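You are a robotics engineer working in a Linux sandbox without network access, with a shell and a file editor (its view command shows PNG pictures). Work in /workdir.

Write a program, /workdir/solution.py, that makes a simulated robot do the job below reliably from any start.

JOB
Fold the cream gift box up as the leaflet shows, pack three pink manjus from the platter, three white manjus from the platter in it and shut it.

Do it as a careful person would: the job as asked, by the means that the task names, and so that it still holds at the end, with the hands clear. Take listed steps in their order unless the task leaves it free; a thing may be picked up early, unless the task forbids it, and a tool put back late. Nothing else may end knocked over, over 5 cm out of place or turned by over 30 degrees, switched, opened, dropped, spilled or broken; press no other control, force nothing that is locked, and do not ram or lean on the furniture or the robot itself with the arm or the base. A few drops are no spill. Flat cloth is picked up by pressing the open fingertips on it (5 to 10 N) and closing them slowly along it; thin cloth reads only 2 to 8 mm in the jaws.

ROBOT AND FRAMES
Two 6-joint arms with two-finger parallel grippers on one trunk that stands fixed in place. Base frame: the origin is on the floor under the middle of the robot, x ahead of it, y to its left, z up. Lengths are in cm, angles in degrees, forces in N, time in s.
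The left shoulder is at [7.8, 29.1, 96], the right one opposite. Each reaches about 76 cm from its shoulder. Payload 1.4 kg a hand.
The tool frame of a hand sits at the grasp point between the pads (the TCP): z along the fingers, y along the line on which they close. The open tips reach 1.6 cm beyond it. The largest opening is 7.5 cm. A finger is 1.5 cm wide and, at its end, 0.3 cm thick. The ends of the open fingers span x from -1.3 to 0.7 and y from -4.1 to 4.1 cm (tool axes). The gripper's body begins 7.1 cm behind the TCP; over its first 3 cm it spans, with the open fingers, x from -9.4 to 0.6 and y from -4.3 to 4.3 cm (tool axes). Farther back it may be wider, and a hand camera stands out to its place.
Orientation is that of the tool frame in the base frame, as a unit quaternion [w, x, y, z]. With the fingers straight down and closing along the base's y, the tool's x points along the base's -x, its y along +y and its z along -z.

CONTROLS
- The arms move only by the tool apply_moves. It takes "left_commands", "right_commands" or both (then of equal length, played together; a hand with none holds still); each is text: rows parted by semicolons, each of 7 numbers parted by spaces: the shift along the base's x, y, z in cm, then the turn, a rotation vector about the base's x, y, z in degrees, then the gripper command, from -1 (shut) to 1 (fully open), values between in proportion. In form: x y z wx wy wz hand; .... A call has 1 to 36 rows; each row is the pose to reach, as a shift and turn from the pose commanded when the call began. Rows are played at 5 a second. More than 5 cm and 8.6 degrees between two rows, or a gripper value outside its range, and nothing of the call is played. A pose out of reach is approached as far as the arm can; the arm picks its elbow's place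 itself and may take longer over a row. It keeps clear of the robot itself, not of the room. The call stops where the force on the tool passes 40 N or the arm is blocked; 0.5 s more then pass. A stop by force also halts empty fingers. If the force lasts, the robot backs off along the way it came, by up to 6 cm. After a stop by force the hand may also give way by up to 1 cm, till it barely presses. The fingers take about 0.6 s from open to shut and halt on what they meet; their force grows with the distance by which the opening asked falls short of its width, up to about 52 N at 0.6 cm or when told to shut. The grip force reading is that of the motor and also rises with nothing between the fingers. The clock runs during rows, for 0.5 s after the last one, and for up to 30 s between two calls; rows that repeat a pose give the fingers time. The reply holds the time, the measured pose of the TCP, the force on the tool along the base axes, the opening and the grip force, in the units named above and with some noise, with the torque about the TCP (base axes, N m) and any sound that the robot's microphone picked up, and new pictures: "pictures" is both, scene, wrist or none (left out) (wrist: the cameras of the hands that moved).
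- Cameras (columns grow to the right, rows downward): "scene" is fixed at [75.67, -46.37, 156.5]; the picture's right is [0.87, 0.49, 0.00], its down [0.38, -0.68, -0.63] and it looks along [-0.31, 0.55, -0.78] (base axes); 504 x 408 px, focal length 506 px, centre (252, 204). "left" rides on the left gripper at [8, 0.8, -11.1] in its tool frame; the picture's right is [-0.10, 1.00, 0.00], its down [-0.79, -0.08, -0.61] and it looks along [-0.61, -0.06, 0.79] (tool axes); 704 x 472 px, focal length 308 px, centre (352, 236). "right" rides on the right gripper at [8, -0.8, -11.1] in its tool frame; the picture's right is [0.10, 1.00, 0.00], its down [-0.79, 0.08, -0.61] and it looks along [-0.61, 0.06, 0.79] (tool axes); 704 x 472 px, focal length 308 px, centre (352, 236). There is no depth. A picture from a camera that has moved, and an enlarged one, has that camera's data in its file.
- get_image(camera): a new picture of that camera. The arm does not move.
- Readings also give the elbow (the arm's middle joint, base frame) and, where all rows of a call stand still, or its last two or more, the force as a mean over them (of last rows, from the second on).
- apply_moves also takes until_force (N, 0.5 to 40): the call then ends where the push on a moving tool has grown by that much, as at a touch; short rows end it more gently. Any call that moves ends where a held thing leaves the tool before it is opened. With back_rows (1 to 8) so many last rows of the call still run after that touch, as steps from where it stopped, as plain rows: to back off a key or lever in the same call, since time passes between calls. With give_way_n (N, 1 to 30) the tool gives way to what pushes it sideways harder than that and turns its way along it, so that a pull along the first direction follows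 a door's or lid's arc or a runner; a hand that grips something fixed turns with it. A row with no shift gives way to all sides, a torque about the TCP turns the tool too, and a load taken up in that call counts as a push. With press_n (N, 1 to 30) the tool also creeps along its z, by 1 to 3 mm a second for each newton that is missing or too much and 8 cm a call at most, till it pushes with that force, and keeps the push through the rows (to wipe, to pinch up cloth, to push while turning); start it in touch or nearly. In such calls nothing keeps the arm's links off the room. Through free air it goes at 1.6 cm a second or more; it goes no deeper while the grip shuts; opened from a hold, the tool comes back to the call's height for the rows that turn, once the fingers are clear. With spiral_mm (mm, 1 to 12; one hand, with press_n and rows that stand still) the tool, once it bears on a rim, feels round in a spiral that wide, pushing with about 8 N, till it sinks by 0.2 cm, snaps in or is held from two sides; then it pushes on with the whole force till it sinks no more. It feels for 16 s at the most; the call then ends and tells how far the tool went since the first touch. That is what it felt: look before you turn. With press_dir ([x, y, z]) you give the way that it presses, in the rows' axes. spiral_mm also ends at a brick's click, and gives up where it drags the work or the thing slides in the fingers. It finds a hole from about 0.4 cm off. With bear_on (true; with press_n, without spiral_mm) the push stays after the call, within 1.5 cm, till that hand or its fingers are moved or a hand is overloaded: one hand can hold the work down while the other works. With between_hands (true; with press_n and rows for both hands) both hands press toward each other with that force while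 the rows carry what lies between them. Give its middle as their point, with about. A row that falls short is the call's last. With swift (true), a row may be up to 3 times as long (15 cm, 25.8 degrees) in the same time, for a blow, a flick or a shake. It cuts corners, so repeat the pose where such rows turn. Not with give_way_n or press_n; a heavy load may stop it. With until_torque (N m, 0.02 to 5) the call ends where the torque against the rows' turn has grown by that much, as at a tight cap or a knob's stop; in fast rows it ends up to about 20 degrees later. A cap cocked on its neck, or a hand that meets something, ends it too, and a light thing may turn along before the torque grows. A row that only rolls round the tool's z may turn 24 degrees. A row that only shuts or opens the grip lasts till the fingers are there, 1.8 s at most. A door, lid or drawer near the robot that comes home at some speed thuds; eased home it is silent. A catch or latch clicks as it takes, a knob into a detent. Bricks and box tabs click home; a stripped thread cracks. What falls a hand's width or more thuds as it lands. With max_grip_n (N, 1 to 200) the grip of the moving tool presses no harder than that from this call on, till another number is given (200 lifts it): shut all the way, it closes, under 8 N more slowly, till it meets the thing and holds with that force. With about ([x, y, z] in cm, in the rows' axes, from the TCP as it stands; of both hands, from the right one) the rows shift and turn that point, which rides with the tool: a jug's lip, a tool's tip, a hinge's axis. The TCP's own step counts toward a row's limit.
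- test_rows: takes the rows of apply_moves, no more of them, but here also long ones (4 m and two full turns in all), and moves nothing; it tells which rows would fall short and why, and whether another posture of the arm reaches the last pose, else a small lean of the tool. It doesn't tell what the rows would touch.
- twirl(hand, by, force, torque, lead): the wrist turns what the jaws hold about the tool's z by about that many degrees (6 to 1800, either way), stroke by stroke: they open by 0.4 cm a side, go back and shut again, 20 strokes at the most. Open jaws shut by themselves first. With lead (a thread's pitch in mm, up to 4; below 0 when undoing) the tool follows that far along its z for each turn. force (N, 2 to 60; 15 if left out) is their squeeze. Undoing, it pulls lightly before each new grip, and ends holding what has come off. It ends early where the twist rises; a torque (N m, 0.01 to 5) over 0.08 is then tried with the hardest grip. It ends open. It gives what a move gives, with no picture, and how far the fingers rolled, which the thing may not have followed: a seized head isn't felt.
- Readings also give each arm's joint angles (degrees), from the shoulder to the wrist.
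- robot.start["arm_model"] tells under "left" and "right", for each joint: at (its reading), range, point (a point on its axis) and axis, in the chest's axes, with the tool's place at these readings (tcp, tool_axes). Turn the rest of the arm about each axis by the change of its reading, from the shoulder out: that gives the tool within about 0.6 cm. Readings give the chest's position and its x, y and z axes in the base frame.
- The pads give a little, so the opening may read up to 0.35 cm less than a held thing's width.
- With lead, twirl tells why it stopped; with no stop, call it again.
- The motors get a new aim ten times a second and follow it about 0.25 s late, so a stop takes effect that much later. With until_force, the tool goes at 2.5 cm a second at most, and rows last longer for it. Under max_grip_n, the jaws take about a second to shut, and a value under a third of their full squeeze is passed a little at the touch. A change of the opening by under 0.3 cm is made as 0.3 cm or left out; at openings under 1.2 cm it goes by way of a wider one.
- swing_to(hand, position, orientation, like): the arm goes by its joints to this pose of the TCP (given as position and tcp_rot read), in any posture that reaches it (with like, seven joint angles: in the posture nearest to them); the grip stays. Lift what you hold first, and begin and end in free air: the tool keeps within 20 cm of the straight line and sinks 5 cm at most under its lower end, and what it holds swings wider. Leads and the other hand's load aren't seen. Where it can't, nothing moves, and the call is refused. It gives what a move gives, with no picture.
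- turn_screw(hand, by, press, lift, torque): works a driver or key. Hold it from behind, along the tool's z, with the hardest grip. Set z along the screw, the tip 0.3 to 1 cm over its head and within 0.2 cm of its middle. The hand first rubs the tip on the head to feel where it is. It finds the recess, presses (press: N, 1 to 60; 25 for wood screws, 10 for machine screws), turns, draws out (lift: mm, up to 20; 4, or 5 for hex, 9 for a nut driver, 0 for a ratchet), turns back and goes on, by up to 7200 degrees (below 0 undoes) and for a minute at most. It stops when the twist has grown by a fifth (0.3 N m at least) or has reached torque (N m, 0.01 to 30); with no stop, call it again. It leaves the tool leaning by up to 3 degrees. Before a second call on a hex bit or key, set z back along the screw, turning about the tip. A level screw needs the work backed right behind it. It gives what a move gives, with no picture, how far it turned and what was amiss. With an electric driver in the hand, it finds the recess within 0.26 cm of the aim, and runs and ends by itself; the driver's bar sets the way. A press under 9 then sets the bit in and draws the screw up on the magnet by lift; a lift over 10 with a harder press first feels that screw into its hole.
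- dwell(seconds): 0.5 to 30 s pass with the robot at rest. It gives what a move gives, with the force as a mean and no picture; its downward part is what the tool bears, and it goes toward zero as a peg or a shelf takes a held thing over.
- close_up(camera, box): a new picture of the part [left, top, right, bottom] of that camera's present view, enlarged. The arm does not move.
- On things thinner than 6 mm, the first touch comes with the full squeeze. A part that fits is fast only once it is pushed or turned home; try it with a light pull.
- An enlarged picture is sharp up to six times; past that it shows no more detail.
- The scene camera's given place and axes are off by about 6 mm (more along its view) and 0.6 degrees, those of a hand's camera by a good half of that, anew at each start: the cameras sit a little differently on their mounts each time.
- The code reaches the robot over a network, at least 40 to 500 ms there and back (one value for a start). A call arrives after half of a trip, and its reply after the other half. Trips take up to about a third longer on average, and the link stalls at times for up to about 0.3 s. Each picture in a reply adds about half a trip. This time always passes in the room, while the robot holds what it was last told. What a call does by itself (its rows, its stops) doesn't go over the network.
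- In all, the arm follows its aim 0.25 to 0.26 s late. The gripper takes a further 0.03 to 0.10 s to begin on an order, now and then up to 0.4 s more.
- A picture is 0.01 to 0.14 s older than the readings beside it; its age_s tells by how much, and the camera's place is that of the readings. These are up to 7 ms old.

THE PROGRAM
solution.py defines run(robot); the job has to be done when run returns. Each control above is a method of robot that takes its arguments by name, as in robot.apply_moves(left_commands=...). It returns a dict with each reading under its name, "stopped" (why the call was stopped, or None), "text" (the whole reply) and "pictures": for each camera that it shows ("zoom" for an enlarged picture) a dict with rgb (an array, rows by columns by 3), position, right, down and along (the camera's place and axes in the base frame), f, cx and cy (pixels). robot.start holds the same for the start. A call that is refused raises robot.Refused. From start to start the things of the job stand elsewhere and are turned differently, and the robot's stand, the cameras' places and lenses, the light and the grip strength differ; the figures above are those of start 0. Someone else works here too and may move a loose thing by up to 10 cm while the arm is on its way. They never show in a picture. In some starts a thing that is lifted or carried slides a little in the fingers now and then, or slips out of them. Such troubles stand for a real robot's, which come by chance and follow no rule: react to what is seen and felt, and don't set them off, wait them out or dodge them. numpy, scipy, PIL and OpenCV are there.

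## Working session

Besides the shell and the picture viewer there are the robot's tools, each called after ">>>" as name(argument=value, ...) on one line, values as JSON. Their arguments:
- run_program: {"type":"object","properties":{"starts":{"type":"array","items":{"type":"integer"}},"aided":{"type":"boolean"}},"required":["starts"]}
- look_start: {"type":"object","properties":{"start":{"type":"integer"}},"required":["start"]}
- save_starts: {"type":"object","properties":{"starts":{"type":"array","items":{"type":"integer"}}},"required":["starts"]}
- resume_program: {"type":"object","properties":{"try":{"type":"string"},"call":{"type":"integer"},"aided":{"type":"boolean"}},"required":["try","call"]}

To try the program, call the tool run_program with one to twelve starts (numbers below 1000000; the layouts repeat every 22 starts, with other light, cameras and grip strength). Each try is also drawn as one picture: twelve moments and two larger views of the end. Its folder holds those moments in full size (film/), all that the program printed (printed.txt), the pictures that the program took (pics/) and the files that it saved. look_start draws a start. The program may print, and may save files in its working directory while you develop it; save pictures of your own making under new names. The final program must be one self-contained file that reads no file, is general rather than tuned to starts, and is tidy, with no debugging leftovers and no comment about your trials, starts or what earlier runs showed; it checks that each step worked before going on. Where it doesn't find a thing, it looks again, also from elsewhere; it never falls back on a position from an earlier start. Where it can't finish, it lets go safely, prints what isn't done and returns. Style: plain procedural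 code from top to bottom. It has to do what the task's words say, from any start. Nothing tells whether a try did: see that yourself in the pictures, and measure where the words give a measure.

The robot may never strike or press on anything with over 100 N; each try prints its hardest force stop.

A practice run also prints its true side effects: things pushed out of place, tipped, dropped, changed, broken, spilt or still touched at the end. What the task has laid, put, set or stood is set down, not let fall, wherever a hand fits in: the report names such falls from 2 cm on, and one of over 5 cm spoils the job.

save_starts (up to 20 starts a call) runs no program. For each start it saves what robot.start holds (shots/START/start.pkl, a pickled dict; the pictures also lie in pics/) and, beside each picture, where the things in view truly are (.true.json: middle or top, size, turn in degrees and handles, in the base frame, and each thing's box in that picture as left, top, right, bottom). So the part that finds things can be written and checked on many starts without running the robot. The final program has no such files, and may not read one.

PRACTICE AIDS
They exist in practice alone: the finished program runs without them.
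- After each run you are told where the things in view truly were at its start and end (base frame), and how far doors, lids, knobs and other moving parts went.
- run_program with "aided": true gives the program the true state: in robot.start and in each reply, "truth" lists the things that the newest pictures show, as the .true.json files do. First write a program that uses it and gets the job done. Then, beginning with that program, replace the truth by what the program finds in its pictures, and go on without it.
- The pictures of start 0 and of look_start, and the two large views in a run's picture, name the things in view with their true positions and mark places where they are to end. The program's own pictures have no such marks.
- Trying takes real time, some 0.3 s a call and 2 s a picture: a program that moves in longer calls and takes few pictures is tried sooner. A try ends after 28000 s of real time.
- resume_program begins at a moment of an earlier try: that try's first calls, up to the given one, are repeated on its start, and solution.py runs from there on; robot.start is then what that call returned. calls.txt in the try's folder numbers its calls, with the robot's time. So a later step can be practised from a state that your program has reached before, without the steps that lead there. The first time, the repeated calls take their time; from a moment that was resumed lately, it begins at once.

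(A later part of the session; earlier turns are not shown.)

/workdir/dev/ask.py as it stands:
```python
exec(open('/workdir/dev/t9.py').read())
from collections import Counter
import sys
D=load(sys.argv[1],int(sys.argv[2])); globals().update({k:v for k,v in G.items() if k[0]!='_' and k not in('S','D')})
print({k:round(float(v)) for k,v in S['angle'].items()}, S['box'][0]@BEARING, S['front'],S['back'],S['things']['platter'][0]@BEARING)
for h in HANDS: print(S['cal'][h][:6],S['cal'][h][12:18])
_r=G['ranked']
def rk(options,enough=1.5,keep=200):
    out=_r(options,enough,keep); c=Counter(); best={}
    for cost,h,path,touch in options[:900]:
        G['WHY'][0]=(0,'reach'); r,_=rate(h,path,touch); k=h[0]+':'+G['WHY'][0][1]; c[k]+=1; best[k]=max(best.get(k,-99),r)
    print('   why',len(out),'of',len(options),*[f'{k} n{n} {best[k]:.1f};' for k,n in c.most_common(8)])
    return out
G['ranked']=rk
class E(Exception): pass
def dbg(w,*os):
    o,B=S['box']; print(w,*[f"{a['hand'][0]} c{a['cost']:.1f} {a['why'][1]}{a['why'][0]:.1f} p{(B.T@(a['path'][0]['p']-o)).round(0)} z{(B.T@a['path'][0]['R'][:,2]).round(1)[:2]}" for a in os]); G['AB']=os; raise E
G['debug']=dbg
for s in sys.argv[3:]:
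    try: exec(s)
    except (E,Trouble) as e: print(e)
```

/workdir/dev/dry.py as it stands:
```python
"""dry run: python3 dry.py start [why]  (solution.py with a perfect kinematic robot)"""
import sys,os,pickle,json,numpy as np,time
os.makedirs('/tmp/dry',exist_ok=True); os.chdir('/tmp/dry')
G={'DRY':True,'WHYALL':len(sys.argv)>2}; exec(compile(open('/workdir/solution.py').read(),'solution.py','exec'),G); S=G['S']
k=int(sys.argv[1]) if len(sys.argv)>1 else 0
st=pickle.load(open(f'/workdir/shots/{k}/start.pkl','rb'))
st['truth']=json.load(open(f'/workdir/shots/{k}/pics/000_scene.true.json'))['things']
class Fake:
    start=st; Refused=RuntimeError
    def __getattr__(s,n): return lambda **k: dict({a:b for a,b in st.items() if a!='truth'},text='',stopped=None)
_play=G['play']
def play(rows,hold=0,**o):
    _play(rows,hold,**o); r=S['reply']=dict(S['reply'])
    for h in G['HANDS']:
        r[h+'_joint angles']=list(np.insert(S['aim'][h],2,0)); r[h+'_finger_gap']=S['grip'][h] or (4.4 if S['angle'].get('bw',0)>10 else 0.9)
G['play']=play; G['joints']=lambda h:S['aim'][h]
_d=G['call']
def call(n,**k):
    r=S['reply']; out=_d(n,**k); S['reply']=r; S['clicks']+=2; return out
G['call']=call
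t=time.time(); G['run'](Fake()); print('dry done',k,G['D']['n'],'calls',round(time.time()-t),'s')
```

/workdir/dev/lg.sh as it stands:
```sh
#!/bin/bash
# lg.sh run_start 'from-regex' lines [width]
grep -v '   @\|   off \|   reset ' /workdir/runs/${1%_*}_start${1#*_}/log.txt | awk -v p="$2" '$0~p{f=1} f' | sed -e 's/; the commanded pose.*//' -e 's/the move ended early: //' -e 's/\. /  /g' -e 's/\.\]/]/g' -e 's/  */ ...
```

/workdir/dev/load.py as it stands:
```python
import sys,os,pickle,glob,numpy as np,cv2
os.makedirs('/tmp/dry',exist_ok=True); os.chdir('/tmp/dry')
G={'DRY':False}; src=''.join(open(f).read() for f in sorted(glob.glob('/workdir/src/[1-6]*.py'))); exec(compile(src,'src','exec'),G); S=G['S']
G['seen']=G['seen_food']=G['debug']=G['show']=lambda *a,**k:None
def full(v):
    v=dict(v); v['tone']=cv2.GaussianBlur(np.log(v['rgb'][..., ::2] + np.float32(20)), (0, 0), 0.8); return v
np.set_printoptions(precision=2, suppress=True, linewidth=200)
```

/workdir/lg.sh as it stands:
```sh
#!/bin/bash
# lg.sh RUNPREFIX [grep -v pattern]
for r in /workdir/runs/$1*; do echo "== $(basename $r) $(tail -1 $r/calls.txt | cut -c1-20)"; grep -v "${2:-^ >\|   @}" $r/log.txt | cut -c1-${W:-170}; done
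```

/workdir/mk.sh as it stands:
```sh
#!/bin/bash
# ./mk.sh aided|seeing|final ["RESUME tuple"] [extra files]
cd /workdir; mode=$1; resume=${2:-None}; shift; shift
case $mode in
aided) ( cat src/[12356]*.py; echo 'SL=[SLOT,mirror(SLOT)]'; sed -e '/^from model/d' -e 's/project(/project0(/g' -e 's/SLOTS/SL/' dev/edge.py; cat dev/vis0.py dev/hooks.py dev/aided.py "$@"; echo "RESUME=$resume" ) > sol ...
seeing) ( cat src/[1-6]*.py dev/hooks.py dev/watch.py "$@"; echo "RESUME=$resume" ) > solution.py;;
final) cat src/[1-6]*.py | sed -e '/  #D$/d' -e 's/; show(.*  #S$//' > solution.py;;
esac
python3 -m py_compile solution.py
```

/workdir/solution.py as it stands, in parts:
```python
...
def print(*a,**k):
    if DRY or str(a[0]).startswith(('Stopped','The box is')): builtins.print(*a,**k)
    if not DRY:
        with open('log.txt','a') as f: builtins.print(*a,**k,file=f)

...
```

```bash
cd /workdir; sed -n 330,560p src/5_fold.py
```

```text
    persist('fold the ' + TITLES[name], lambda: angle(name) >= least, step, (name,), place)


def lift_front():
    """Raise the front strip a little by its side edge."""
    states = [dict(fw=a, wt=0.15 * a, iw=0.15 * a) for a in (1, 2.5, 5, 8, 12, 16, 20, 24, 28, 32)]
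    options = []
    for h, sx, camera, follow in product(HANDS, (-1, 1), (-1, 1), (0, 0.3, 0.6)):
        path = brush('iw', sx * 9.72, -15.5, (sx, 0), states, camera, 0, 1.5, 9.0, follow, 10)
        path.append(dict(path[-1], p=path[-1]['p'] + 3 * UP))
        options.append(((SIDE[h] == sx) + 1 - follow, h, path, ('table', 'iw', 'wt', 'fw')))
    a, b = take_places(options, list(product((-4, -2, 0, 2, 4), (-6.5, -5, -3), [0])), 'lift the front', 23.0)
    work(a, b, a['path'][1:-2], 0.7); show('up', [a['hand']])  #S
    call('dwell', seconds=4)
    work(a, b, a['path'][-2:])
    S['angle']['fw'] = 12
    leave(a, b)


def raise_front():
    """Raise the front wall, and crease the wall top by turning the pinched inner wall against it."""
    angles, total = np.linspace(angle('fw'), 78, 9), angle('wt') + angle('iw')
    states = [strip_at(a, total + np.interp(a, [angles[0], angles[0] + 30], [0, 12])) for a in angles]
    options = []
    for h, x, camera, tilt, low in product(HANDS, (-2.5, 0, 2.5), (-1, 1), (0, -0.15, 0.15), (8, 16, 26)):
        path = scoop('iw', x, -18.22, (0, -1), states, [1.7] * 9, 2.0, camera, tilt, 2.0, 6.5)
        G = frame([tilt, 1, 0], [camera, 0, 0])
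        for fw, bend, force in [(76, 14, 0), (76, 14, 0), (60, 35, 4), (43, 58, 5), (low + 8, 80, 6), (low, 92, 6), (30, 60, 0)]:
            state = strip_at(fw, bend)
            point, P = on_panel('iw', x, -15.2, **state)
            push = on_panel('fw', 0, 0, **state)[1] @ [0, -force, -0.8 * force]
            path.append(way(point, P @ G, 3.0 * (len(path) == 12), push, **state))
        path += [dict(path[-1], gap=4.0), dict(path[-1], p=path[-1]['p'] - 4.5 * path[-1]['R'][:, 2], gap=4.0)]
        options.append((abs(x) / 12 + abs(tilt) * 5 + abs(low - 16) / 30, h, path, ('table', 'iw', 'wt', 'fw')))
    spots = [(x, y, max(0, y) / 5) for x in (-6, -3, 0, 3, 6) for y in (-1, 1.5, 4)]
    a, b = take_places(options, spots, 'raise the front', 18.0)
    h, path = a['hand'], a['path']
    work(a, b, path[1:12]); show('over', [h])  #S
    work(a, b, path[12:13], 0.7)
    work(a, b, path[13:14], 3.0, 4, max_grip_n=200); show('pinch', [h])  #S
    work(a, b, path[14:18], hold=1); show('bent', [h])  #S
    call('dwell', seconds=7)
    for w in path[18:]:
        work(a, b, [w], hold=2)
    S['angle'].update(strip_at(26, 55))
    leave(a, b)


# The front wall's angle, the total bend of the wall top and the downward push, on the way over the ears and to the pinch.
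ROLL = [(80, 88, 3), (84, 103, 4), (87, 118, 6), (89, 131, 8)]
CLOSE = [(90, 141, 11), (90, 148, 14), (90, 155, 17)]
# Presses on the wall top: the grip, the force, the further tipping, and how high the fingertips may stand before it.
PRESSES = [(12, 29, 8, 3.2), (12, 29, 8, 3.2), (12, 32, 10, 3.4), (10, 32, 14, 3.5), (16, 35, 14, 3.6), (10, 35, 10, 3.7), (12, 35, 18, 3.8)]
LOCKED = dict(fw=90, wt=80, iw=100, rs=90, ls=90, rfe=90, lfe=90)


def roll_paths():
    """Ways to push the front strip over the ears with one finger, to pinch it, and to tip the hand till its palm lies on it."""
    inward, options = V(0, 1, 0), []
    fw, total = angle('fw'), angle('wt') + angle('iw')
    states = [(fw - 12, total, 0)] + [(fw + f * max(0, 74 - fw), total + 12 * f, 2 * f) for f in np.linspace(0, 1, 4)]
    states += [s for s in ROLL if s[1] > min(total + 15, 125)] + CLOSE
    for h, camera, tilt, lean in product(HANDS, (-1, 1), (0, 0.15, -0.15), (0.1, 0.2)):
        x, path = 3.8 * camera, []
        for fw, total, force in states:
            R = leaning((tilt * camera, lean * np.interp(total, [100, 150], [1, 0]), -1), (camera, 0, 0))
            state = strip_at(fw, total)
            point, P = on_panel('iw', x, -17.3, **state)
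            point = point - 0.15 * P[:, 2] - np.interp(fw + total, [50, 85, 97, 163, 180], [1.1, 0.55, 0.3, 0.22, 0]) * inward
            wall = on_panel('fw', x, -12.75, **state)[0] - 0.15 * inward
            span = abs((point - wall) @ R[:, 1]) + np.interp(fw + total, [187, 205, 220], [1.7, 0.7, 0.2])
            push = force * P[:, 2] * ([1, 1, 1] if force < 2.5 else UP) if force < 10 else -force * UP
            path.append(finger(R, inward, point, min(span, 7.5) * (fw + total > 110), push, **state))
        shut = [way(W(x, -7.25, 2.3), R, 0.0, np.zeros(3), **strip_at(90, 180))
                for R in (R, leaning((0.53 * camera, 0, -1), (camera, 0, 0)))]
        path = [dict(path[0], p=path[0]['p'] + 3 * UP)] + path + shut
        q = posture(h, path[-1]['p'], path[-1]['R'])
        straight_elbow = 0 if q is None else max(0, 45 - q[2]) / 8
        options.append((abs(tilt) * 5 + (0.2 - lean) * 3 + straight_elbow, h, path, ('iw', 'wt', 'fw', 'rfe', 'lfe', 'base', 'palm')))
    return options


def press_home(h, force, lever):
    """Bear on the wall top with the palm, tipping the hand on so that the fingers take none of the load."""
    T, O = true_chain(h, led(h, S['aim'][h], -force * UP, PALM))[:2]
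    spin = turn(lever * O[:, 1])
    move(speed=1.4, **{h: way(T + O @ PALM + spin @ O @ (TIP - PALM), spin @ O)}); show('down', [h])  #S
    call('dwell', seconds=2); show('dwell', [h])  #S


def roll_front():
    """Roll the front strip over the ears, pinch it and press it down till its tabs click into the base."""
    spots = [(x, y, max(0, y - 2) / 5) for x in (-6, -3, 0, 3, 6) for y in (2, 4, 5.5)]
    swing = [strip_at(93, total) for total in range(60, 130, 10)]
    a, b = take_places(roll_paths(), spots, 'roll the front', 16.0, lambda a, b: 0.0, swing)
    h, (*path, upright, tipped), S['clicks'] = a['hand'], a['path'], 0
    work(a, b, path[1:6]); show('raised', [h])  #S
    for w in path[6:-3]:
        trimmed(a, b, w); show('roll %d' % sum(w['angle'].values()), [h])  #S
    for w in path[-3:]:
        if pose(h)[0][2] > TABLE + 2.85:
            work(a, b, [dict(w, gap=0.0)], 0.6, 1, max_grip_n=12); show('close', [h])  #S
    for grip, force, lever, highest in PRESSES:
        with suppress(Trouble):
            work(a, b, [dict(upright, push=-6 * UP)], hold=4, max_grip_n=200); show('pinch', [h])  #S
        pinched = S['reply'][h + '_finger_gap'] < 1.15
        if pinched and pose(h)[0][2] < TABLE + highest:
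            with suppress(Trouble):
                work(a, b, [dict(upright, gap=1.2)], hold=2, max_grip_n=grip)
                work(a, b, [upright], hold=5); show('eased', [h])  #S
                work(a, b, [tipped], hold=1); show('tipped', [h])  #S
                press_home(h, force, lever)
            if S['clicks'] >= 2:
                break
            with suppress(Trouble):
                work(a, b, [tipped]); show('relaxed', [h])  #S
        with suppress(Trouble):
            sink = np.clip(2 - 3 * miss(h)[2], 0, 7) if pinched else 15
            work(a, b, [dict(upright, push=-sink * UP)], hold=3, max_grip_n=5); show('seat', [h])  #S
    else:
        work(a, b, [dict(upright, gap=7.5)], hold=5)
        raise Trouble('the tabs do not click')
    with suppress(Trouble):
        work(a, b, [dict(tipped, gap=1.8)], hold=2); show('loose', [h])  #S
        press_home(h, 24, 2)
    S['angle'].update(LOCKED)
    withdraw()


def tilt_tray(last):
    """Crease the back wall by tipping the tray over it while the lid lies on the table."""
    states = [dict(base=a, bw=a) for a in np.linspace(0, last, 6)]
    options = []
    for h, sx, y, lean, flip in product(HANDS, (-1, 1), (-3, 0, 3), (0, 0.2, 0.4, 0.6, 0.8), (-1, 1)):
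        name, toward = 'ls' if sx < 0 else 'rs', unit([-sx, lean, 0])
        G = frame(toward, flip * cross(UP, toward))
        places = [on_panel(name, sx * 12.6, y, **state) for state in states]
        path = [way(p, P @ G, 0.0, -3 * UP * (i > 0), **states[i]) for i, (p, P) in enumerate(places)]
        opened = [dict(path[0], p=path[0]['p'] - back * path[0]['R'][:, 2], gap=4.0) for back in (5, 0)]
        options.append((abs(y) / 6 + abs(lean - 0.4), h, opened + path, (name,)))
    a = choose(options, 'crease the back wall')
    h, path = a['hand'], a['path']
    travel(h, path[0]['p'], path[0]['R'], 4.0, confirm_box)
    move(speed=1.0, hold=3, options=dict(max_grip_n=200), **{h: path[1:3]})
    move(speed=1.0, spin=3, **{h: path[3:]})
    call('dwell', seconds=6)
    move(speed=1.0, spin=3, hold=1, **{h: path[-2:1:-1]})
    move(speed=1.0, **{h: [path[1], way(), way(), path[0]]})
    S['angle']['bw'] = 0.42 * last
    park(h)


def raise_a_side():
    """Raise a side where the blank lies, so that there is something to carry it by; drag a far blank nearer first."""
    far = S['attempt'] < 3 and max(from_shoulder(h, S['box'][0]) for h in HANDS) > 58.5
    for name in () if far else ('rs', 'ls') if S['attempt'] == 4 else ('ls', 'rs'):
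        with suppress(NoRoom):
            return fold_up(name, 147)
    carry(work_place(17, 36, 9, 2))


def fold_tray():
    """Steps 2 to 6 of the leaflet: the sides, the ears and the double front wall."""
    def straighten():
        bring(22, 39, 9 if angle('fw') > 6 else 16)
        for name in tops:
            persist('straighten the ' + TITLES[name], lambda: angle(name) > min(tops[name] - 4, 80),
                    lambda: fold_up(name, 94), (name,), tries=3)

    tops = {}
    persist('raise a side', lambda: max(angle('ls'), angle('rs')) > 60, raise_a_side, ('ls', 'rs'), tries=7)
    for name in ('ls', 'rs'):
        set_crease(name, fold_up, 147, 78, 152, lambda: bring(17, 36, 9, 3))
        tops[name] = angle(name)
    for name, last in (('lbe', 154), ('rbe', 154), ('rfe', 150)):
        set_crease(name, fold_ear, last, 84, 166, lambda: bring(16.5, 35.5))
    set_crease('lfe', fold_ear, 150, 84, 166, lambda: bring(22, 39, 16))
    persist('raise the front wall', lambda: angle('fw') > 12 and angle('wt') + angle('iw') > 30,
            lambda: raise_front() if angle('fw') > 6 else lift_front(), ('fw', 'wt'), straighten)
    persist('lock the front wall', lambda: angle('fw') > (72 if S['clicks'] >= 2 else 84), roll_front, ('fw', 'wt', 'iw'), straighten)
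    S['angle'].update(LOCKED)
    S['fixed'] = set(LOCKED)


def fold_lid():
    """Steps 7 and 8 of the leaflet: the back wall, the wings and the tuck flap."""
    for name, *angles in (('lf', 113, 58, 120), ('rlw', 151, 88, 164), ('llw', 151, 88, 164)):
        set_crease(name, fold_up, *angles, lambda: bring(9.5, 26, 2.5))
    persist('raise the back wall', lambda: angle('bw') > 15, lambda: tilt_tray(60), ('bw',), lambda: bring(20, 32))
```

```bash
cd /workdir; ./mk.sh seeing "[('106_start31',540,7)]"; tail -3 solution.py
```

```text
                for w in over_blank(h,*st) if n<5 else (): travel(h,w['p'],w['R'],7.5); n+=1
            print('views',h,n); park(h)
RESUME=[('106_start31',540,7)]
```

>>> resume_program(try="106_start31", call=540, aided=true)

```text
start 31: the program ran to its end; ended at 1600 s after 50 calls; force stops 0; side effects: none; picture: runs/107_start31/film.png
truly, at the start (base frame, cm): cream gift box middle [37.3, 16.7, 72.1], turned -44.0 degrees; pink manju middle [48.6, -6.6, 74.2], turned -45.0 degrees; cream gift box inside top [37.4, 16.8, 72.3], turned -44.0 degrees; pink manju middle [59.6, 4.5, 74.2], turned -45.0 degrees; pink manju middle [54.1, -1.1, 74.2], turned -45.0 degrees; white manju middle [59.8, -6.7, 74.2], turned -45.0 degrees; white manju middle [65.3, -1.2, 74.2], turned -45.0 degrees; white manju middle [54.2, -12.2, 74.2], turned -45.0 degrees; cream gift box left front ear middle [21.0, 18.1, 72.1], turned to -0.0 degrees (shut 90.0, open 0.0); cream gift box front wall middle [30.2, 9.3, 72.1], turned to -0.0 degrees (shut 90.0, open 0.0); cream gift box left side middle [28.1, 25.5, 72.1], turned to 0.0 degrees (shut 90.0, open 0.0); cream gift box wall top middle [28.2, 7.2, 72.1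], turned to -0.0 degrees (shut 90.0, open 0.0); cream gift box inner wall middle [26.2, 5.2, 72.1], turned to -0.0 degrees (shut 90.0, open 0.0); cream gift box left back ear middle [35.2, 32.8, 72.1], turned to 0.0 degrees (shut 90.0, open 0.0); cream gift box back wall middle [44.4, 24.1, 72.1], turned to -0.0 degrees (shut 90.0, open 0.0); cream gift box right front ear middle [39.3, 0.5, 72.1], turned to -0.0 degrees (shut 90.0, open 0.0)
truly, at the end (base frame, cm): cream gift box middle [35.3, 7.6, 72.1], turned -47.0 degrees; cream gift box left lid wing middle [29.1, 15.0, 75.1], turned to 93.5 degrees (shut 90.0, open 0.0); cream gift box left side middle [28.4, 15.1, 74.7], turned to 90.5 degrees (shut 90.0, open 0.0); cream gift box back wall middle [41.0, 12.9, 74.7], turned to 87.7 degrees (shut 90.0, open 0.0); gift box leaflet middle [69.1, 47.2, 85.3], turned -46.0 degrees; cream gift box lid middle [35.8, 8.1, 77.0], turned to 94.1 degrees (shut 90.0, open 0.0)
truly, parts that move: cream gift box left front ear turns from 90 (shut) to 0 (open) degrees: -0 at the start, -0 to -0 on the way, -0 at the end; cream gift box front wall turns from 90 (shut) to 0 (open) degrees: -0 at the start, -0 to 90.5 on the way, 89.4 at the end; cream gift box left side turns from 90 (shut) to 0 (open) degrees: 0 at the start, 0 to 91 on the way, 90.5 at the end; cream gift box wall top turns from 90 (shut) to 0 (open) degrees: -0 at the start, -0 to 88.8 on the way, 88.5 at the end; cream gift box inner wall turns from 90 (shut) to 0 (open) degrees: -0 at the start, -0 to -0 on the way, -0 at the end; cream gift box left back ear turns from 90 (shut) to 0 (open) degrees: 0 at the start, 0 to 90.8 on the way, 90 at the end; cream gift box back wall turns from 90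 (shut) to 0 (open) degrees: -0 at the start, -0.3 to 90.5 on the way, 87.7 at the end; cream gift box right front ear turns from 90 (shut) to 0 (open) degrees: -0 at the start, -0 to 90.9 on the way, 89.6 at the end
The box is folded, packed and shut.
```

```bash
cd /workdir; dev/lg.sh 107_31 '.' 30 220
```

```text
 > shut the lid l c1.3 rbe1.0 p[3 28 10] z[0.5 -0.2] r c1.4 robot-0.3 p[3 -10 7] z[-0.2 0.6] ap1.2
[544] seat R [3.4 -12.3 0.1] e[0.4 -4.9 -4.6] F[0 0 1] g1.8 fw=89 ls=91 wt=89 lbe=90 bw=25 rfe=90 rs=89 rbe=90 box[0.7 0.5]1
 # 545 right hand out of reach, approached as far as the arm can: row 1 (row 1: the arm would meet the robot's body; short by 0.6 cm and 1.0 degrees)
[547] seat R [2.8 -7.5 4 ] e[-0.2 -0.6 -0.7] F[2 -4 12] g1.9 fw=90 rfe=91 box[0.7 0.5]1
[563] lid L [3.1 5.6 6.2] e[0.1 0.5 -0.2] F[2 5 1] g7.3 bw=90 l=56 lf=58 rlw=103 box[0.7 0.5]1
[565] free L [3.1 5.1 6.1] e[0.1 0.2 -0.1] F[-0 1 1] g7.4 fw=89 rfe=90 l=60 box[0.8 0 ]-0
 = [566] look u19.3 v31.5 -45 q0.65 e[ 0 -0.1] -0 rbe81/90 wt80/89 l59 llw38
[567] lower L [3.1 4.9 6.1] e[0.1 0.1 -0.1] F[1 2 1] g7.4 box[ 0.7 -0.1]-1
 = [568] look u19.1 v30.8 -45 q0.57 e[ 0.1 -0.1] -1 rbe81/90 wt80/89 l59 llw39 lf66/58
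[569] lower L [3.1 4.9 6.1] e[0.1 0 -0.1] F[-0 1 2] g7.4 box[0.7 0 ]-2
 = [570] look u19.0 v30.2 -46 q0.62 e[0.2 0 ] -1 rbe81/90 wt80/89 l59 rlw107/103 llw40 lf67/58
[571] lower L [3.1 5.2 6.1] e[0.2 0.2 -0.1] F[1 2 1] g7.3 l=61 lf=59 box[0.8 0.3]-1
 = [572] look u18.9 v29.8 -47 q0.63 e[ 0.1 -0.1] -0 rbe82/90 wt80/89 l60 rlw108/103 llw41 lf67/59
[573] lower L [3 5.4 6.1] e[0.2 0.4 -0.1] F[0 3 1] g7.3 box[0.9 0.5]-1
[575] tuck L [2.8 5.1 6 ] e[-0 0.1 -0.2] F[-0 3 0] g7.4 R [3.9 -4.7 8.4] e[0.3 0.4 -0.3] F[1 -6 3] g0.0 bw=85 l=71 lf=114 rbe=89 box[0.8 0.5]-0
[576] in L [2.8 4.4 5.4] e[-0 -0.1 -0.1] F[2 5 3] g7.4 R [3.9 -5.6 5.5] e[0.4 0.1 -0.6] F[1 -3 0] g0.0 bw=90 l=76 box[0.8 0.5]-0
[582] press L [2.2 4.6 4.2] e[-0.6 0.3 -0.6] F[1 2 13] g7.4 bw=90 l=93 lf=87 rbe=92 rlw=100 box[0.6 0.5]-0
 = [587] look u18.8 v29.9 -48 q0.69 e[-0 -0.2] 1 bw88 l94 rlw108 llw44/94 lf90
 = [589] look u18.8 v29.9 -48 q0.69 e[-0 -0.1] 1 rbe70 bw88 l94 llw42/94 lf90
The box is folded, packed and shut.
```

View /workdir/runs/107_start31/film.png

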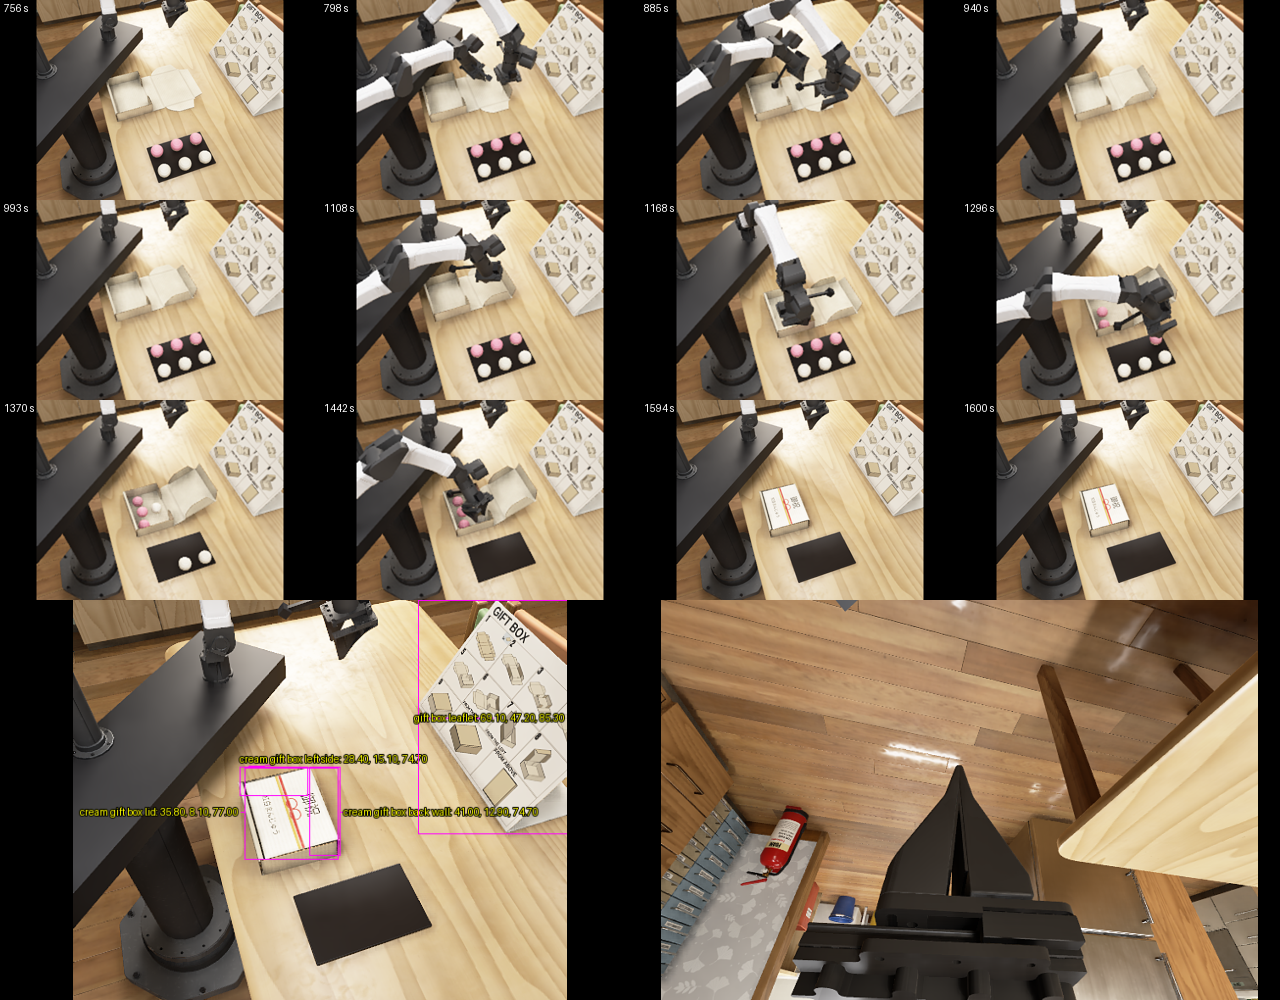

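```bash
cd /workdir; ./mk.sh seeing; ls runs/099_start108/state_2[23]*; cd dev; cat t9.py | head -30; timeout 300 python3 ask.py 099_start108 230 "roll_front()" 2>&1 | tail -12; cat alldry.sh
```

```text
runs/099_start108/state_230.pkl
exec(open('/workdir/dev/load.py').read())
def load(run,n):
    a,b,r,_=pickle.load(open('/workdir/runs/%s/state_%d.pkl'%(run,n),'rb')); S.update(a); S['reply']=r; return b
{'rs': 82, 'ls': 84, 'lbe': 91, 'rbe': 90, 'rfe': 88, 'lfe': 98, 'fw': 29, 'wt': 5, 'iw': 46} [17.61 39.41 72.  ] 19.511188248228528 76.68198996869162 [37.39 41.71 72.4 ]
[ 0.03 -0.44  0.18  0.6  -0.88 -1.88] [ 0.14 -0.53  0.01 -0.14 -0.01 -0.03]
[-0.51  0.06 -0.22  3.31 -1.25 -1.07] [-0.12 -1.14  0.18  0.81 -0.08 -0.  ]
   why 18 of 24 r:wt n11 1.6; l:reach n6 -99.0; l:wt n4 1.6; l:robot n2 1.5; r:robot n1 1.2;
   why 3 of 2250 r:reach n508 -99.0; r:iw n342 -0.5; r:fw n29 -1.3; r:wt n9 -1.4; r:robot n8 -1.4; r:rs n3 -1.9; r:ls n1 -1.2;
   why 584 of 2250 l:iw n473 2.3; l:lbe n286 1.9; l:ls n96 0.9; l:rbe n32 1.5; l:table n6 -1.2; l:fw n5 -1.2; l:wt n2 -1.8;
roll the front r c0.0 wt1.6 p[ -4. -15.   8.] z[0.  0.2] l c1.4 rbe2.0 p[0. 6. 0.] z[ 0.2 -0.4]

#!/bin/bash
# alldry.sh starts... : dry runs, two at a time; prints troubles and the last line
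cd /workdir/dev; printf '%s\n' "$@" | xargs -P2 -I{} sh -c 'OMP_NUM_THREADS=1 python3 dry.py {} > /tmp/d{}.txt 2>&1'
for k in "$@"; do echo "$k: $(grep -c 'move the box' /tmp/d$k.txt) moves, $(grep -c 'move the platter' /tmp/d$k.txt) platter, $(grep -c 'ear' /tmp/d$k.txt) ears; $(tail -2 /tmp/d$k.txt | head -1 | cut -c1-100)"; grep -h 'Trying\|lack\|While' /tmp/d$k.txt | sort | uniq -c | cut -c1-120; grep -h 'ap-' /tmp/d$k.txt | cut -c1-140; done
```

```bash
cd /workdir; cp -r src bak/src_108; ./mk.sh final; wc -l solution.py; grep -n 'show(\|debug(\|resumed\|#D\|#S\|WHY\|pickle\|open(\|truth\|checkpoint\|seen(\|seen_food' solution.py; python3 -m pyflakes solution.py 2>&1 | head; grep -n 'print(' solution.py; grep -n '#' solution.py | cut -c1-170; python3 - <<'EOF'
import ast, builtins
src=open('/workdir/solution.py').read(); t=ast.parse(src)
names={n.id for n in ast.walk(t) if isinstance(n,ast.Name) and isinstance(n.ctx,ast.Load)}
defs={n.id for n in ast.walk(t) if isinstance(n,ast.Name) and not isinstance(n.ctx,ast.Load)}
for n in ast.walk(t):
    if isinstance(n,(ast.FunctionDef,ast.ClassDef)): defs.add(n.name)
    if isinstance(n,ast.arg): defs.add(n.arg)
    if isinstance(n,ast.alias): defs.add(n.asname or n.name)
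    if isinstance(n,ast.ExceptHandler) and n.name: defs.add(n.name)
print('undefined',names-defs-set(dir(builtins)))
top=[n.name for n in t.body if isinstance(n,(ast.FunctionDef,ast.ClassDef))]+[x.id for n in t.body if isinstance(n,ast.Assign) for tt in n.targets for x in ast.walk(tt) if isinstance(x,ast.Name)]
print('unused',[x for x in top if x not in names])
print('longest',max(len(l) for l in src.split('\n')))
EOF
```

```text
2226 solution.py
python3.13: No module named pyflakes
705:            print('While withdrawing: %s' % trouble)
1327:            print('Looking round: %s' % trouble)
1349:            print('Trying to %s: %s' % (what, trouble))
2224:            print('Stopped: %s. Not done: %s.' % (trouble, '; '.join(what for what, _ in steps[i:])))
2226:    print('The box is folded, packed and shut.')
32:BEARING = np.array([[1, 1, 0], [-1, 1, 0], [0, 0, 2 ** 0.5]]) / 2 ** 0.5  # the box's axes when both arms reach it best
33:S = {}  # all that is known of the robot and the things on the table
52:# ---------------------------------------------------------------- geometry
97:# ---------------------------------------------------------------- arm model
152:# ---------------------------------------------------------------- motion
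313:# ---------------------------------------------------------------- calibration
314:# joint offsets, sag per N m, base turn and shift, tool shift, camera turn and shift
326:# ---------------------------------------------------------------- the box
338:# The flat blank: parent, a point on the crease, its axis and the outline of the base, the right and left sides,
339:# their back and front ears, the front wall, wall top and inner wall, the back wall, the lid, its wings and its flap.
413:# ---------------------------------------------------------------- the hand as balls (x, [y,] z, radius in tool axes)
445:# ---------------------------------------------------------------- finding room
709:# ---------------------------------------------------------------- pictures
777:# ---------------------------------------------------------------- matching outlines
864:# ---------------------------------------------------------------- seeing the box
1038:# ---------------------------------------------------------------- seeing the platter and the manjus
1158:# ---------------------------------------------------------------- finding the things and calibrating
1332:# ---------------------------------------------------------------- holding the box and working on it
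1451:# ---------------------------------------------------------------- moving the box
1452:DODGES = [(0, 0, 0), (0, -2, 7), (0, 1.5, -7), (-2.5, -3, 0), (2.5, 1, 5), (-3, 0, -5)]  # shifts and turns off a work place
1537:# ---------------------------------------------------------------- folding
1577:# Points on a panel's edge, its outward direction, places to hold the card, and the force that its crease takes.
1707:# The front wall's angle, the total bend of the wall top and the downward push, on the way over the ears and to the pinch.
1710:# Presses on the wall top: the grip, the force, the further tipping, and how high the fingertips may stand before it.
1850:# ---------------------------------------------------------------- packing
2067:# ---------------------------------------------------------------- shutting
2105:    # A lid that is creased already is pushed low, or it would bend on and its wings would catch the back ears.
2207:# ---------------------------------------------------------------- the job
undefined set()
unused []
longest 141
```

>>> run_program(starts=[112,113,114,115,116,117,118,119,120,121,122,123])

```text
start 112: the program ran to its end; ended at 1388 s after 469 calls; force stops 0; side effects: none; picture: runs/108_start112/film.png
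truly, at the start (base frame, cm): cream gift box middle [43.3, 12.2, 72.1], turned -40.0 degrees; pink manju middle [55.7, -13.6, 74.2], turned -45.0 degrees; cream gift box inside top [43.4, 12.4, 72.3], turned -40.0 degrees; pink manju middle [61.2, -8.1, 74.2], turned -45.0 degrees; pink manju middle [66.7, -2.6, 74.2], turned -45.0 degrees; white manju middle [72.3, -8.3, 74.2], turned -45.0 degrees; white manju middle [61.3, -19.3, 74.2], turned -45.0 degrees; white manju middle [66.8, -13.8, 74.2], turned -45.0 degrees; cream gift box left front ear middle [27.0, 12.5, 72.1], turned to -0.0 degrees (shut 90.0, open 0.0); cream gift box inner wall middle [33.1, 0.0, 72.1], turned to -0.0 degrees (shut 90.0, open 0.0); cream gift box left side middle [33.6, 20.4, 72.1], turned to 0.0 degrees (shut 90.0, open 0.0); cream gift box wall top middle [34.9, 2.2, 72.1], turned to -0.0 degrees (shut 90.0, open 0.0); cream gift box front wall middle [36.8, 4.4, 72.1], turned to -0.0 degrees (shut 90.0, open 0.0); cream gift box right front ear middle [46.5, -3.8, 72.1], turned to -0.0 degrees (shut 90.0, open 0.0); cream gift box left back ear middle [40.1, 28.2, 72.1], turned to 0.0 degrees (shut 90.0, open 0.0); cream gift box back wall middle [49.9, 20.1, 72.1], turned to -0.0 degrees (shut 90.0, open 0.0)
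truly, at the end (base frame, cm): cream gift box middle [36.4, 9.0, 72.1], turned -43.0 degrees; pink manju middle [34.6, 7.1, 73.7], turned -10.0 degrees; cream gift box inside top [36.5, 9.1, 72.3], turned -43.0 degrees; pink manju middle [30.2, 11.2, 73.7], turned -7.0 degrees; pink manju middle [39.3, 12.0, 73.7], turned -16.0 degrees; white manju middle [34.3, 15.7, 73.7], turned 33.0 degrees; white manju middle [43.3, 7.3, 73.7], turned -73.0 degrees; white manju middle [39.2, 3.7, 73.7], turned -19.0 degrees; cream gift box left side middle [29.1, 15.9, 74.7], turned to 90.8 degrees (shut 90.0, open 0.0); cream gift box back wall middle [41.7, 14.6, 74.7], turned to 87.7 degrees (shut 90.0, open 0.0); cream gift box lid middle [36.9, 9.5, 77.0], turned to 94.1 degrees (shut 90.0, open 0.0)
truly, parts that move: cream gift box left front ear turns from 90 (shut) to 0 (open) degrees: -0 at the start, -8.9 to 149.8 on the way, 89.6 at the end; cream gift box inner wall turns from 90 (shut) to 0 (open) degrees: -0 at the start, -0 to 123.6 on the way, 95.7 at the end; cream gift box left side turns from 90 (shut) to 0 (open) degrees: 0 at the start, 0 to 138.9 on the way, 90.8 at the end; cream gift box wall top turns from 90 (shut) to 0 (open) degrees: -0 at the start, -0 to 84 on the way, 83.4 at the end; cream gift box front wall turns from 90 (shut) to 0 (open) degrees: -0 at the start, -0 to 90.6 on the way, 89.5 at the end; cream gift box right front ear turns from 90 (shut) to 0 (open) degrees: -0 at the start, -10.7 to 149.4 on the way, 89.6 at the end; cream gift box left back ear turns from 90 (shut) to 0 (open) degrees: 0 at the start, -8.9 to 153.3 on the way, 89.8 at the end; cream gift box back wall turns from 90 (shut) to 0 (open) degrees: -0 at the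 start, -1.1 to 90.5 on the way, 87.7 at the end
The box is folded, packed and shut.

start 113: the program ran to its end; ended at 1517 s after 520 calls; force stops 0; side effects: none; picture: runs/108_start113/film.png
truly, at the start (base frame, cm): cream gift box middle [44.0, 18.0, 72.1], turned -45.0 degrees; pink manju middle [66.7, 4.5, 74.2], turned -45.0 degrees; cream gift box inside top [44.2, 18.2, 72.3], turned -45.0 degrees; pink manju middle [55.6, -6.6, 74.2], turned -45.0 degrees; pink manju middle [61.2, -1.1, 74.2], turned -45.0 degrees; white manju middle [61.3, -12.2, 74.2], turned -45.0 degrees; white manju middle [72.3, -1.2, 74.2], turned -45.0 degrees; white manju middle [66.8, -6.7, 74.2], turned -45.0 degrees; cream gift box left front ear middle [27.8, 19.8, 72.1], turned to -0.0 degrees (shut 90.0, open 0.0); cream gift box wall top middle [34.7, 8.8, 72.1], turned to -0.0 degrees (shut 90.0, open 0.0); cream gift box front wall middle [36.8, 10.8, 72.1], turned to -0.0 degrees (shut 90.0, open 0.0); cream gift box inner wall middle [32.7, 6.8, 72.1], turned to -0.0 degrees (shut 90.0, open 0.0); cream gift box left side middle [35.1, 27.1, 72.1], turned to 0.0 degrees (shut 90.0, open 0.0); cream gift box right front ear middle [45.7, 1.8, 72.1], turned to -0.0 degrees (shut 90.0, open 0.0); cream gift box left back ear middle [42.3, 34.2, 72.1], turned to 0.0 degrees (shut 90.0, open 0.0); cream gift box back wall middle [51.3, 25.2, 72.1], turned to -0.0 degrees (shut 90.0, open 0.0)
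truly, at the end (base frame, cm): cream gift box middle [35.6, 8.9, 72.1], turned -45.0 degrees; pink manju middle [37.6, 2.2, 73.7], turned -113.0 degrees; pink manju middle [37.7, 11.1, 73.7], turned -7.0 degrees; white manju middle [33.6, 15.2, 73.7], turned 27.0 degrees; white manju middle [42.1, 6.9, 73.7], turned -50.0 degrees; white manju middle [29.2, 10.8, 73.7], turned -13.0 degrees; cream gift box left side middle [28.4, 16.1, 74.7], turned to 90.6 degrees (shut 90.0, open 0.0); cream gift box back wall middle [41.1, 14.4, 74.7], turned to 87.7 degrees (shut 90.0, open 0.0); cream gift box lid middle [36.1, 9.4, 77.0], turned to 94.6 degrees (shut 90.0, open 0.0)
truly, parts that move: cream gift box left front ear turns from 90 (shut) to 0 (open) degrees: -0 at the start, -10.5 to 149.8 on the way, 89.6 at the end; cream gift box wall top turns from 90 (shut) to 0 (open) degrees: -0 at the start, -0 to 82.3 on the way, 81.8 at the end; cream gift box front wall turns from 90 (shut) to 0 (open) degrees: -0 at the start, -0.1 to 90.6 on the way, 89.5 at the end; cream gift box inner wall turns from 90 (shut) to 0 (open) degrees: -0 at the start, -0 to 126.3 on the way, 97.3 at the end; cream gift box left side turns from 90 (shut) to 0 (open) degrees: 0 at the start, 0 to 139.6 on the way, 90.6 at the end; cream gift box right front ear turns from 90 (shut) to 0 (open) degrees: -0 at the start, -11.7 to 147.5 on the way, 89.6 at the end; cream gift box left back ear turns from 90 (shut) to 0 (open) degrees: 0 at the start, -10.5 to 153.7 on the way, 89.5 at the end; cream gift box back wall turns from 90 (shut) to 0 (open) degrees: -0 at the start, -0.7 to 90.5 on the way, 87.7 at the end
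The box is folded, packed and shut.

start 114: the program ran to its end; ended at 1310 s after 479 calls; force stops 0; side effects: none; picture: runs/108_start114/film.png
truly, at the start (base frame, cm): cream gift box middle [34.5, 21.4, 72.1], turned -49.0 degrees; pink manju middle [54.1, -1.1, 74.2], turned -45.0 degrees; cream gift box inside top [34.6, 21.6, 72.3], turned -49.0 degrees; pink manju middle [59.6, 4.5, 74.2], turned -45.0 degrees; pink manju middle [48.6, -6.6, 74.2], turned -45.0 degrees; white manju middle [59.8, -6.7, 74.2], turned -45.0 degrees; white manju middle [54.2, -12.2, 74.2], turned -45.0 degrees; white manju middle [65.3, -1.2, 74.2], turned -45.0 degrees; cream gift box front wall middle [26.7, 14.8, 72.1], turned to -0.0 degrees (shut 90.0, open 0.0); cream gift box wall top middle [24.6, 12.9, 72.1], turned to -0.0 degrees (shut 90.0, open 0.0); cream gift box inner wall middle [22.4, 11.1, 72.1], turned to -0.0 degrees (shut 90.0, open 0.0); cream gift box left front ear middle [18.5, 24.4, 72.1], turned to -0.0 degrees (shut 90.0, open 0.0); cream gift box right front ear middle [35.0, 5.1, 72.1], turned to -0.0 degrees (shut 90.0, open 0.0); cream gift box left side middle [26.2, 31.1, 72.1], turned to 0.0 degrees (shut 90.0, open 0.0); cream gift box right side middle [42.8, 11.8, 72.1], turned to 0.0 degrees (shut 90.0, open 0.0); cream gift box back wall middle [42.3, 28.1, 72.1], turned to -0.0 degrees (shut 90.0, open 0.0)
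truly, at the end (base frame, cm): cream gift box middle [36.1, 9.2, 72.1], turned -45.0 degrees; white manju middle [30.4, 10.9, 73.7], turned -69.0 degrees; cream gift box left side middle [28.9, 16.4, 74.7], turned to 90.1 degrees (shut 90.0, open 0.0); cream gift box back wall middle [41.6, 14.7, 74.7], turned to 87.7 degrees (shut 90.0, open 0.0); cream gift box lid middle [36.6, 9.7, 76.9], turned to 94.7 degrees (shut 90.0, open 0.0); gift box leaflet middle [69.6, 45.5, 85.3], turned -45.0 degrees
truly, parts that move: cream gift box front wall turns from 90 (shut) to 0 (open) degrees: -0 at the start, -0 to 90.6 on the way, 89.5 at the end; cream gift box wall top turns from 90 (shut) to 0 (open) degrees: -0 at the start, -0 to 84 on the way, 83.4 at the end; cream gift box inner wall turns from 90 (shut) to 0 (open) degrees: -0 at the start, -0 to 126.1 on the way, 95.7 at the end; cream gift box left front ear turns from 90 (shut) to 0 (open) degrees: -0 at the start, -14.4 to 150 on the way, 89.6 at the end; cream gift box right front ear turns from 90 (shut) to 0 (open) degrees: -0 at the start, -13.1 to 148.3 on the way, 89.6 at the end; cream gift box left side turns from 90 (shut) to 0 (open) degrees: 0 at the start, 0 to 141.5 on the way, 90.1 at the end; cream gift box right side turns from 90 (shut) to 0 (open) degrees: 0 at the start, 0 to 140.9 on the way, 89.9 at the end; cream gift box back wall turns from 90 (shut) to 0 (open) degrees: -0 at the start, -0.8 to 90.5 on the way, 87.7 at the end
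The box is folded, packed and shut.

start 115: the program ran to its end; ended at 1526 s after 509 calls; force stops 0; side effects: none; picture: runs/108_start115/film.png
truly, at the start (base frame, cm): cream gift box middle [41.8, 12.5, 72.1], turned -42.0 degrees; pink manju middle [61.2, -8.1, 74.2], turned -45.0 degrees; cream gift box inside top [41.9, 12.6, 72.3], turned -42.0 degrees; pink manju middle [66.7, -2.6, 74.2], turned -45.0 degrees; pink manju middle [55.7, -13.6, 74.2], turned -45.0 degrees; white manju middle [72.3, -8.3, 74.2], turned -45.0 degrees; white manju middle [66.8, -13.8, 74.2], turned -45.0 degrees; white manju middle [61.3, -19.3, 74.2], turned -45.0 degrees; cream gift box left front ear middle [25.5, 13.5, 72.1], turned to -0.0 degrees (shut 90.0, open 0.0); cream gift box front wall middle [34.9, 4.9, 72.1], turned to -0.0 degrees (shut 90.0, open 0.0); cream gift box left side middle [32.4, 21.1, 72.1], turned to 0.0 degrees (shut 90.0, open 0.0); cream gift box wall top middle [33.0, 2.8, 72.1], turned to -0.0 degrees (shut 90.0, open 0.0); cream gift box inner wall middle [31.1, 0.7, 72.1], turned to -0.0 degrees (shut 90.0, open 0.0); cream gift box left back ear middle [39.2, 28.6, 72.1], turned to 0.0 degrees (shut 90.0, open 0.0); cream gift box back wall middle [48.7, 20.1, 72.1], turned to -0.0 degrees (shut 90.0, open 0.0); cream gift box right front ear middle [44.3, -3.6, 72.1], turned to -0.0 degrees (shut 90.0, open 0.0)
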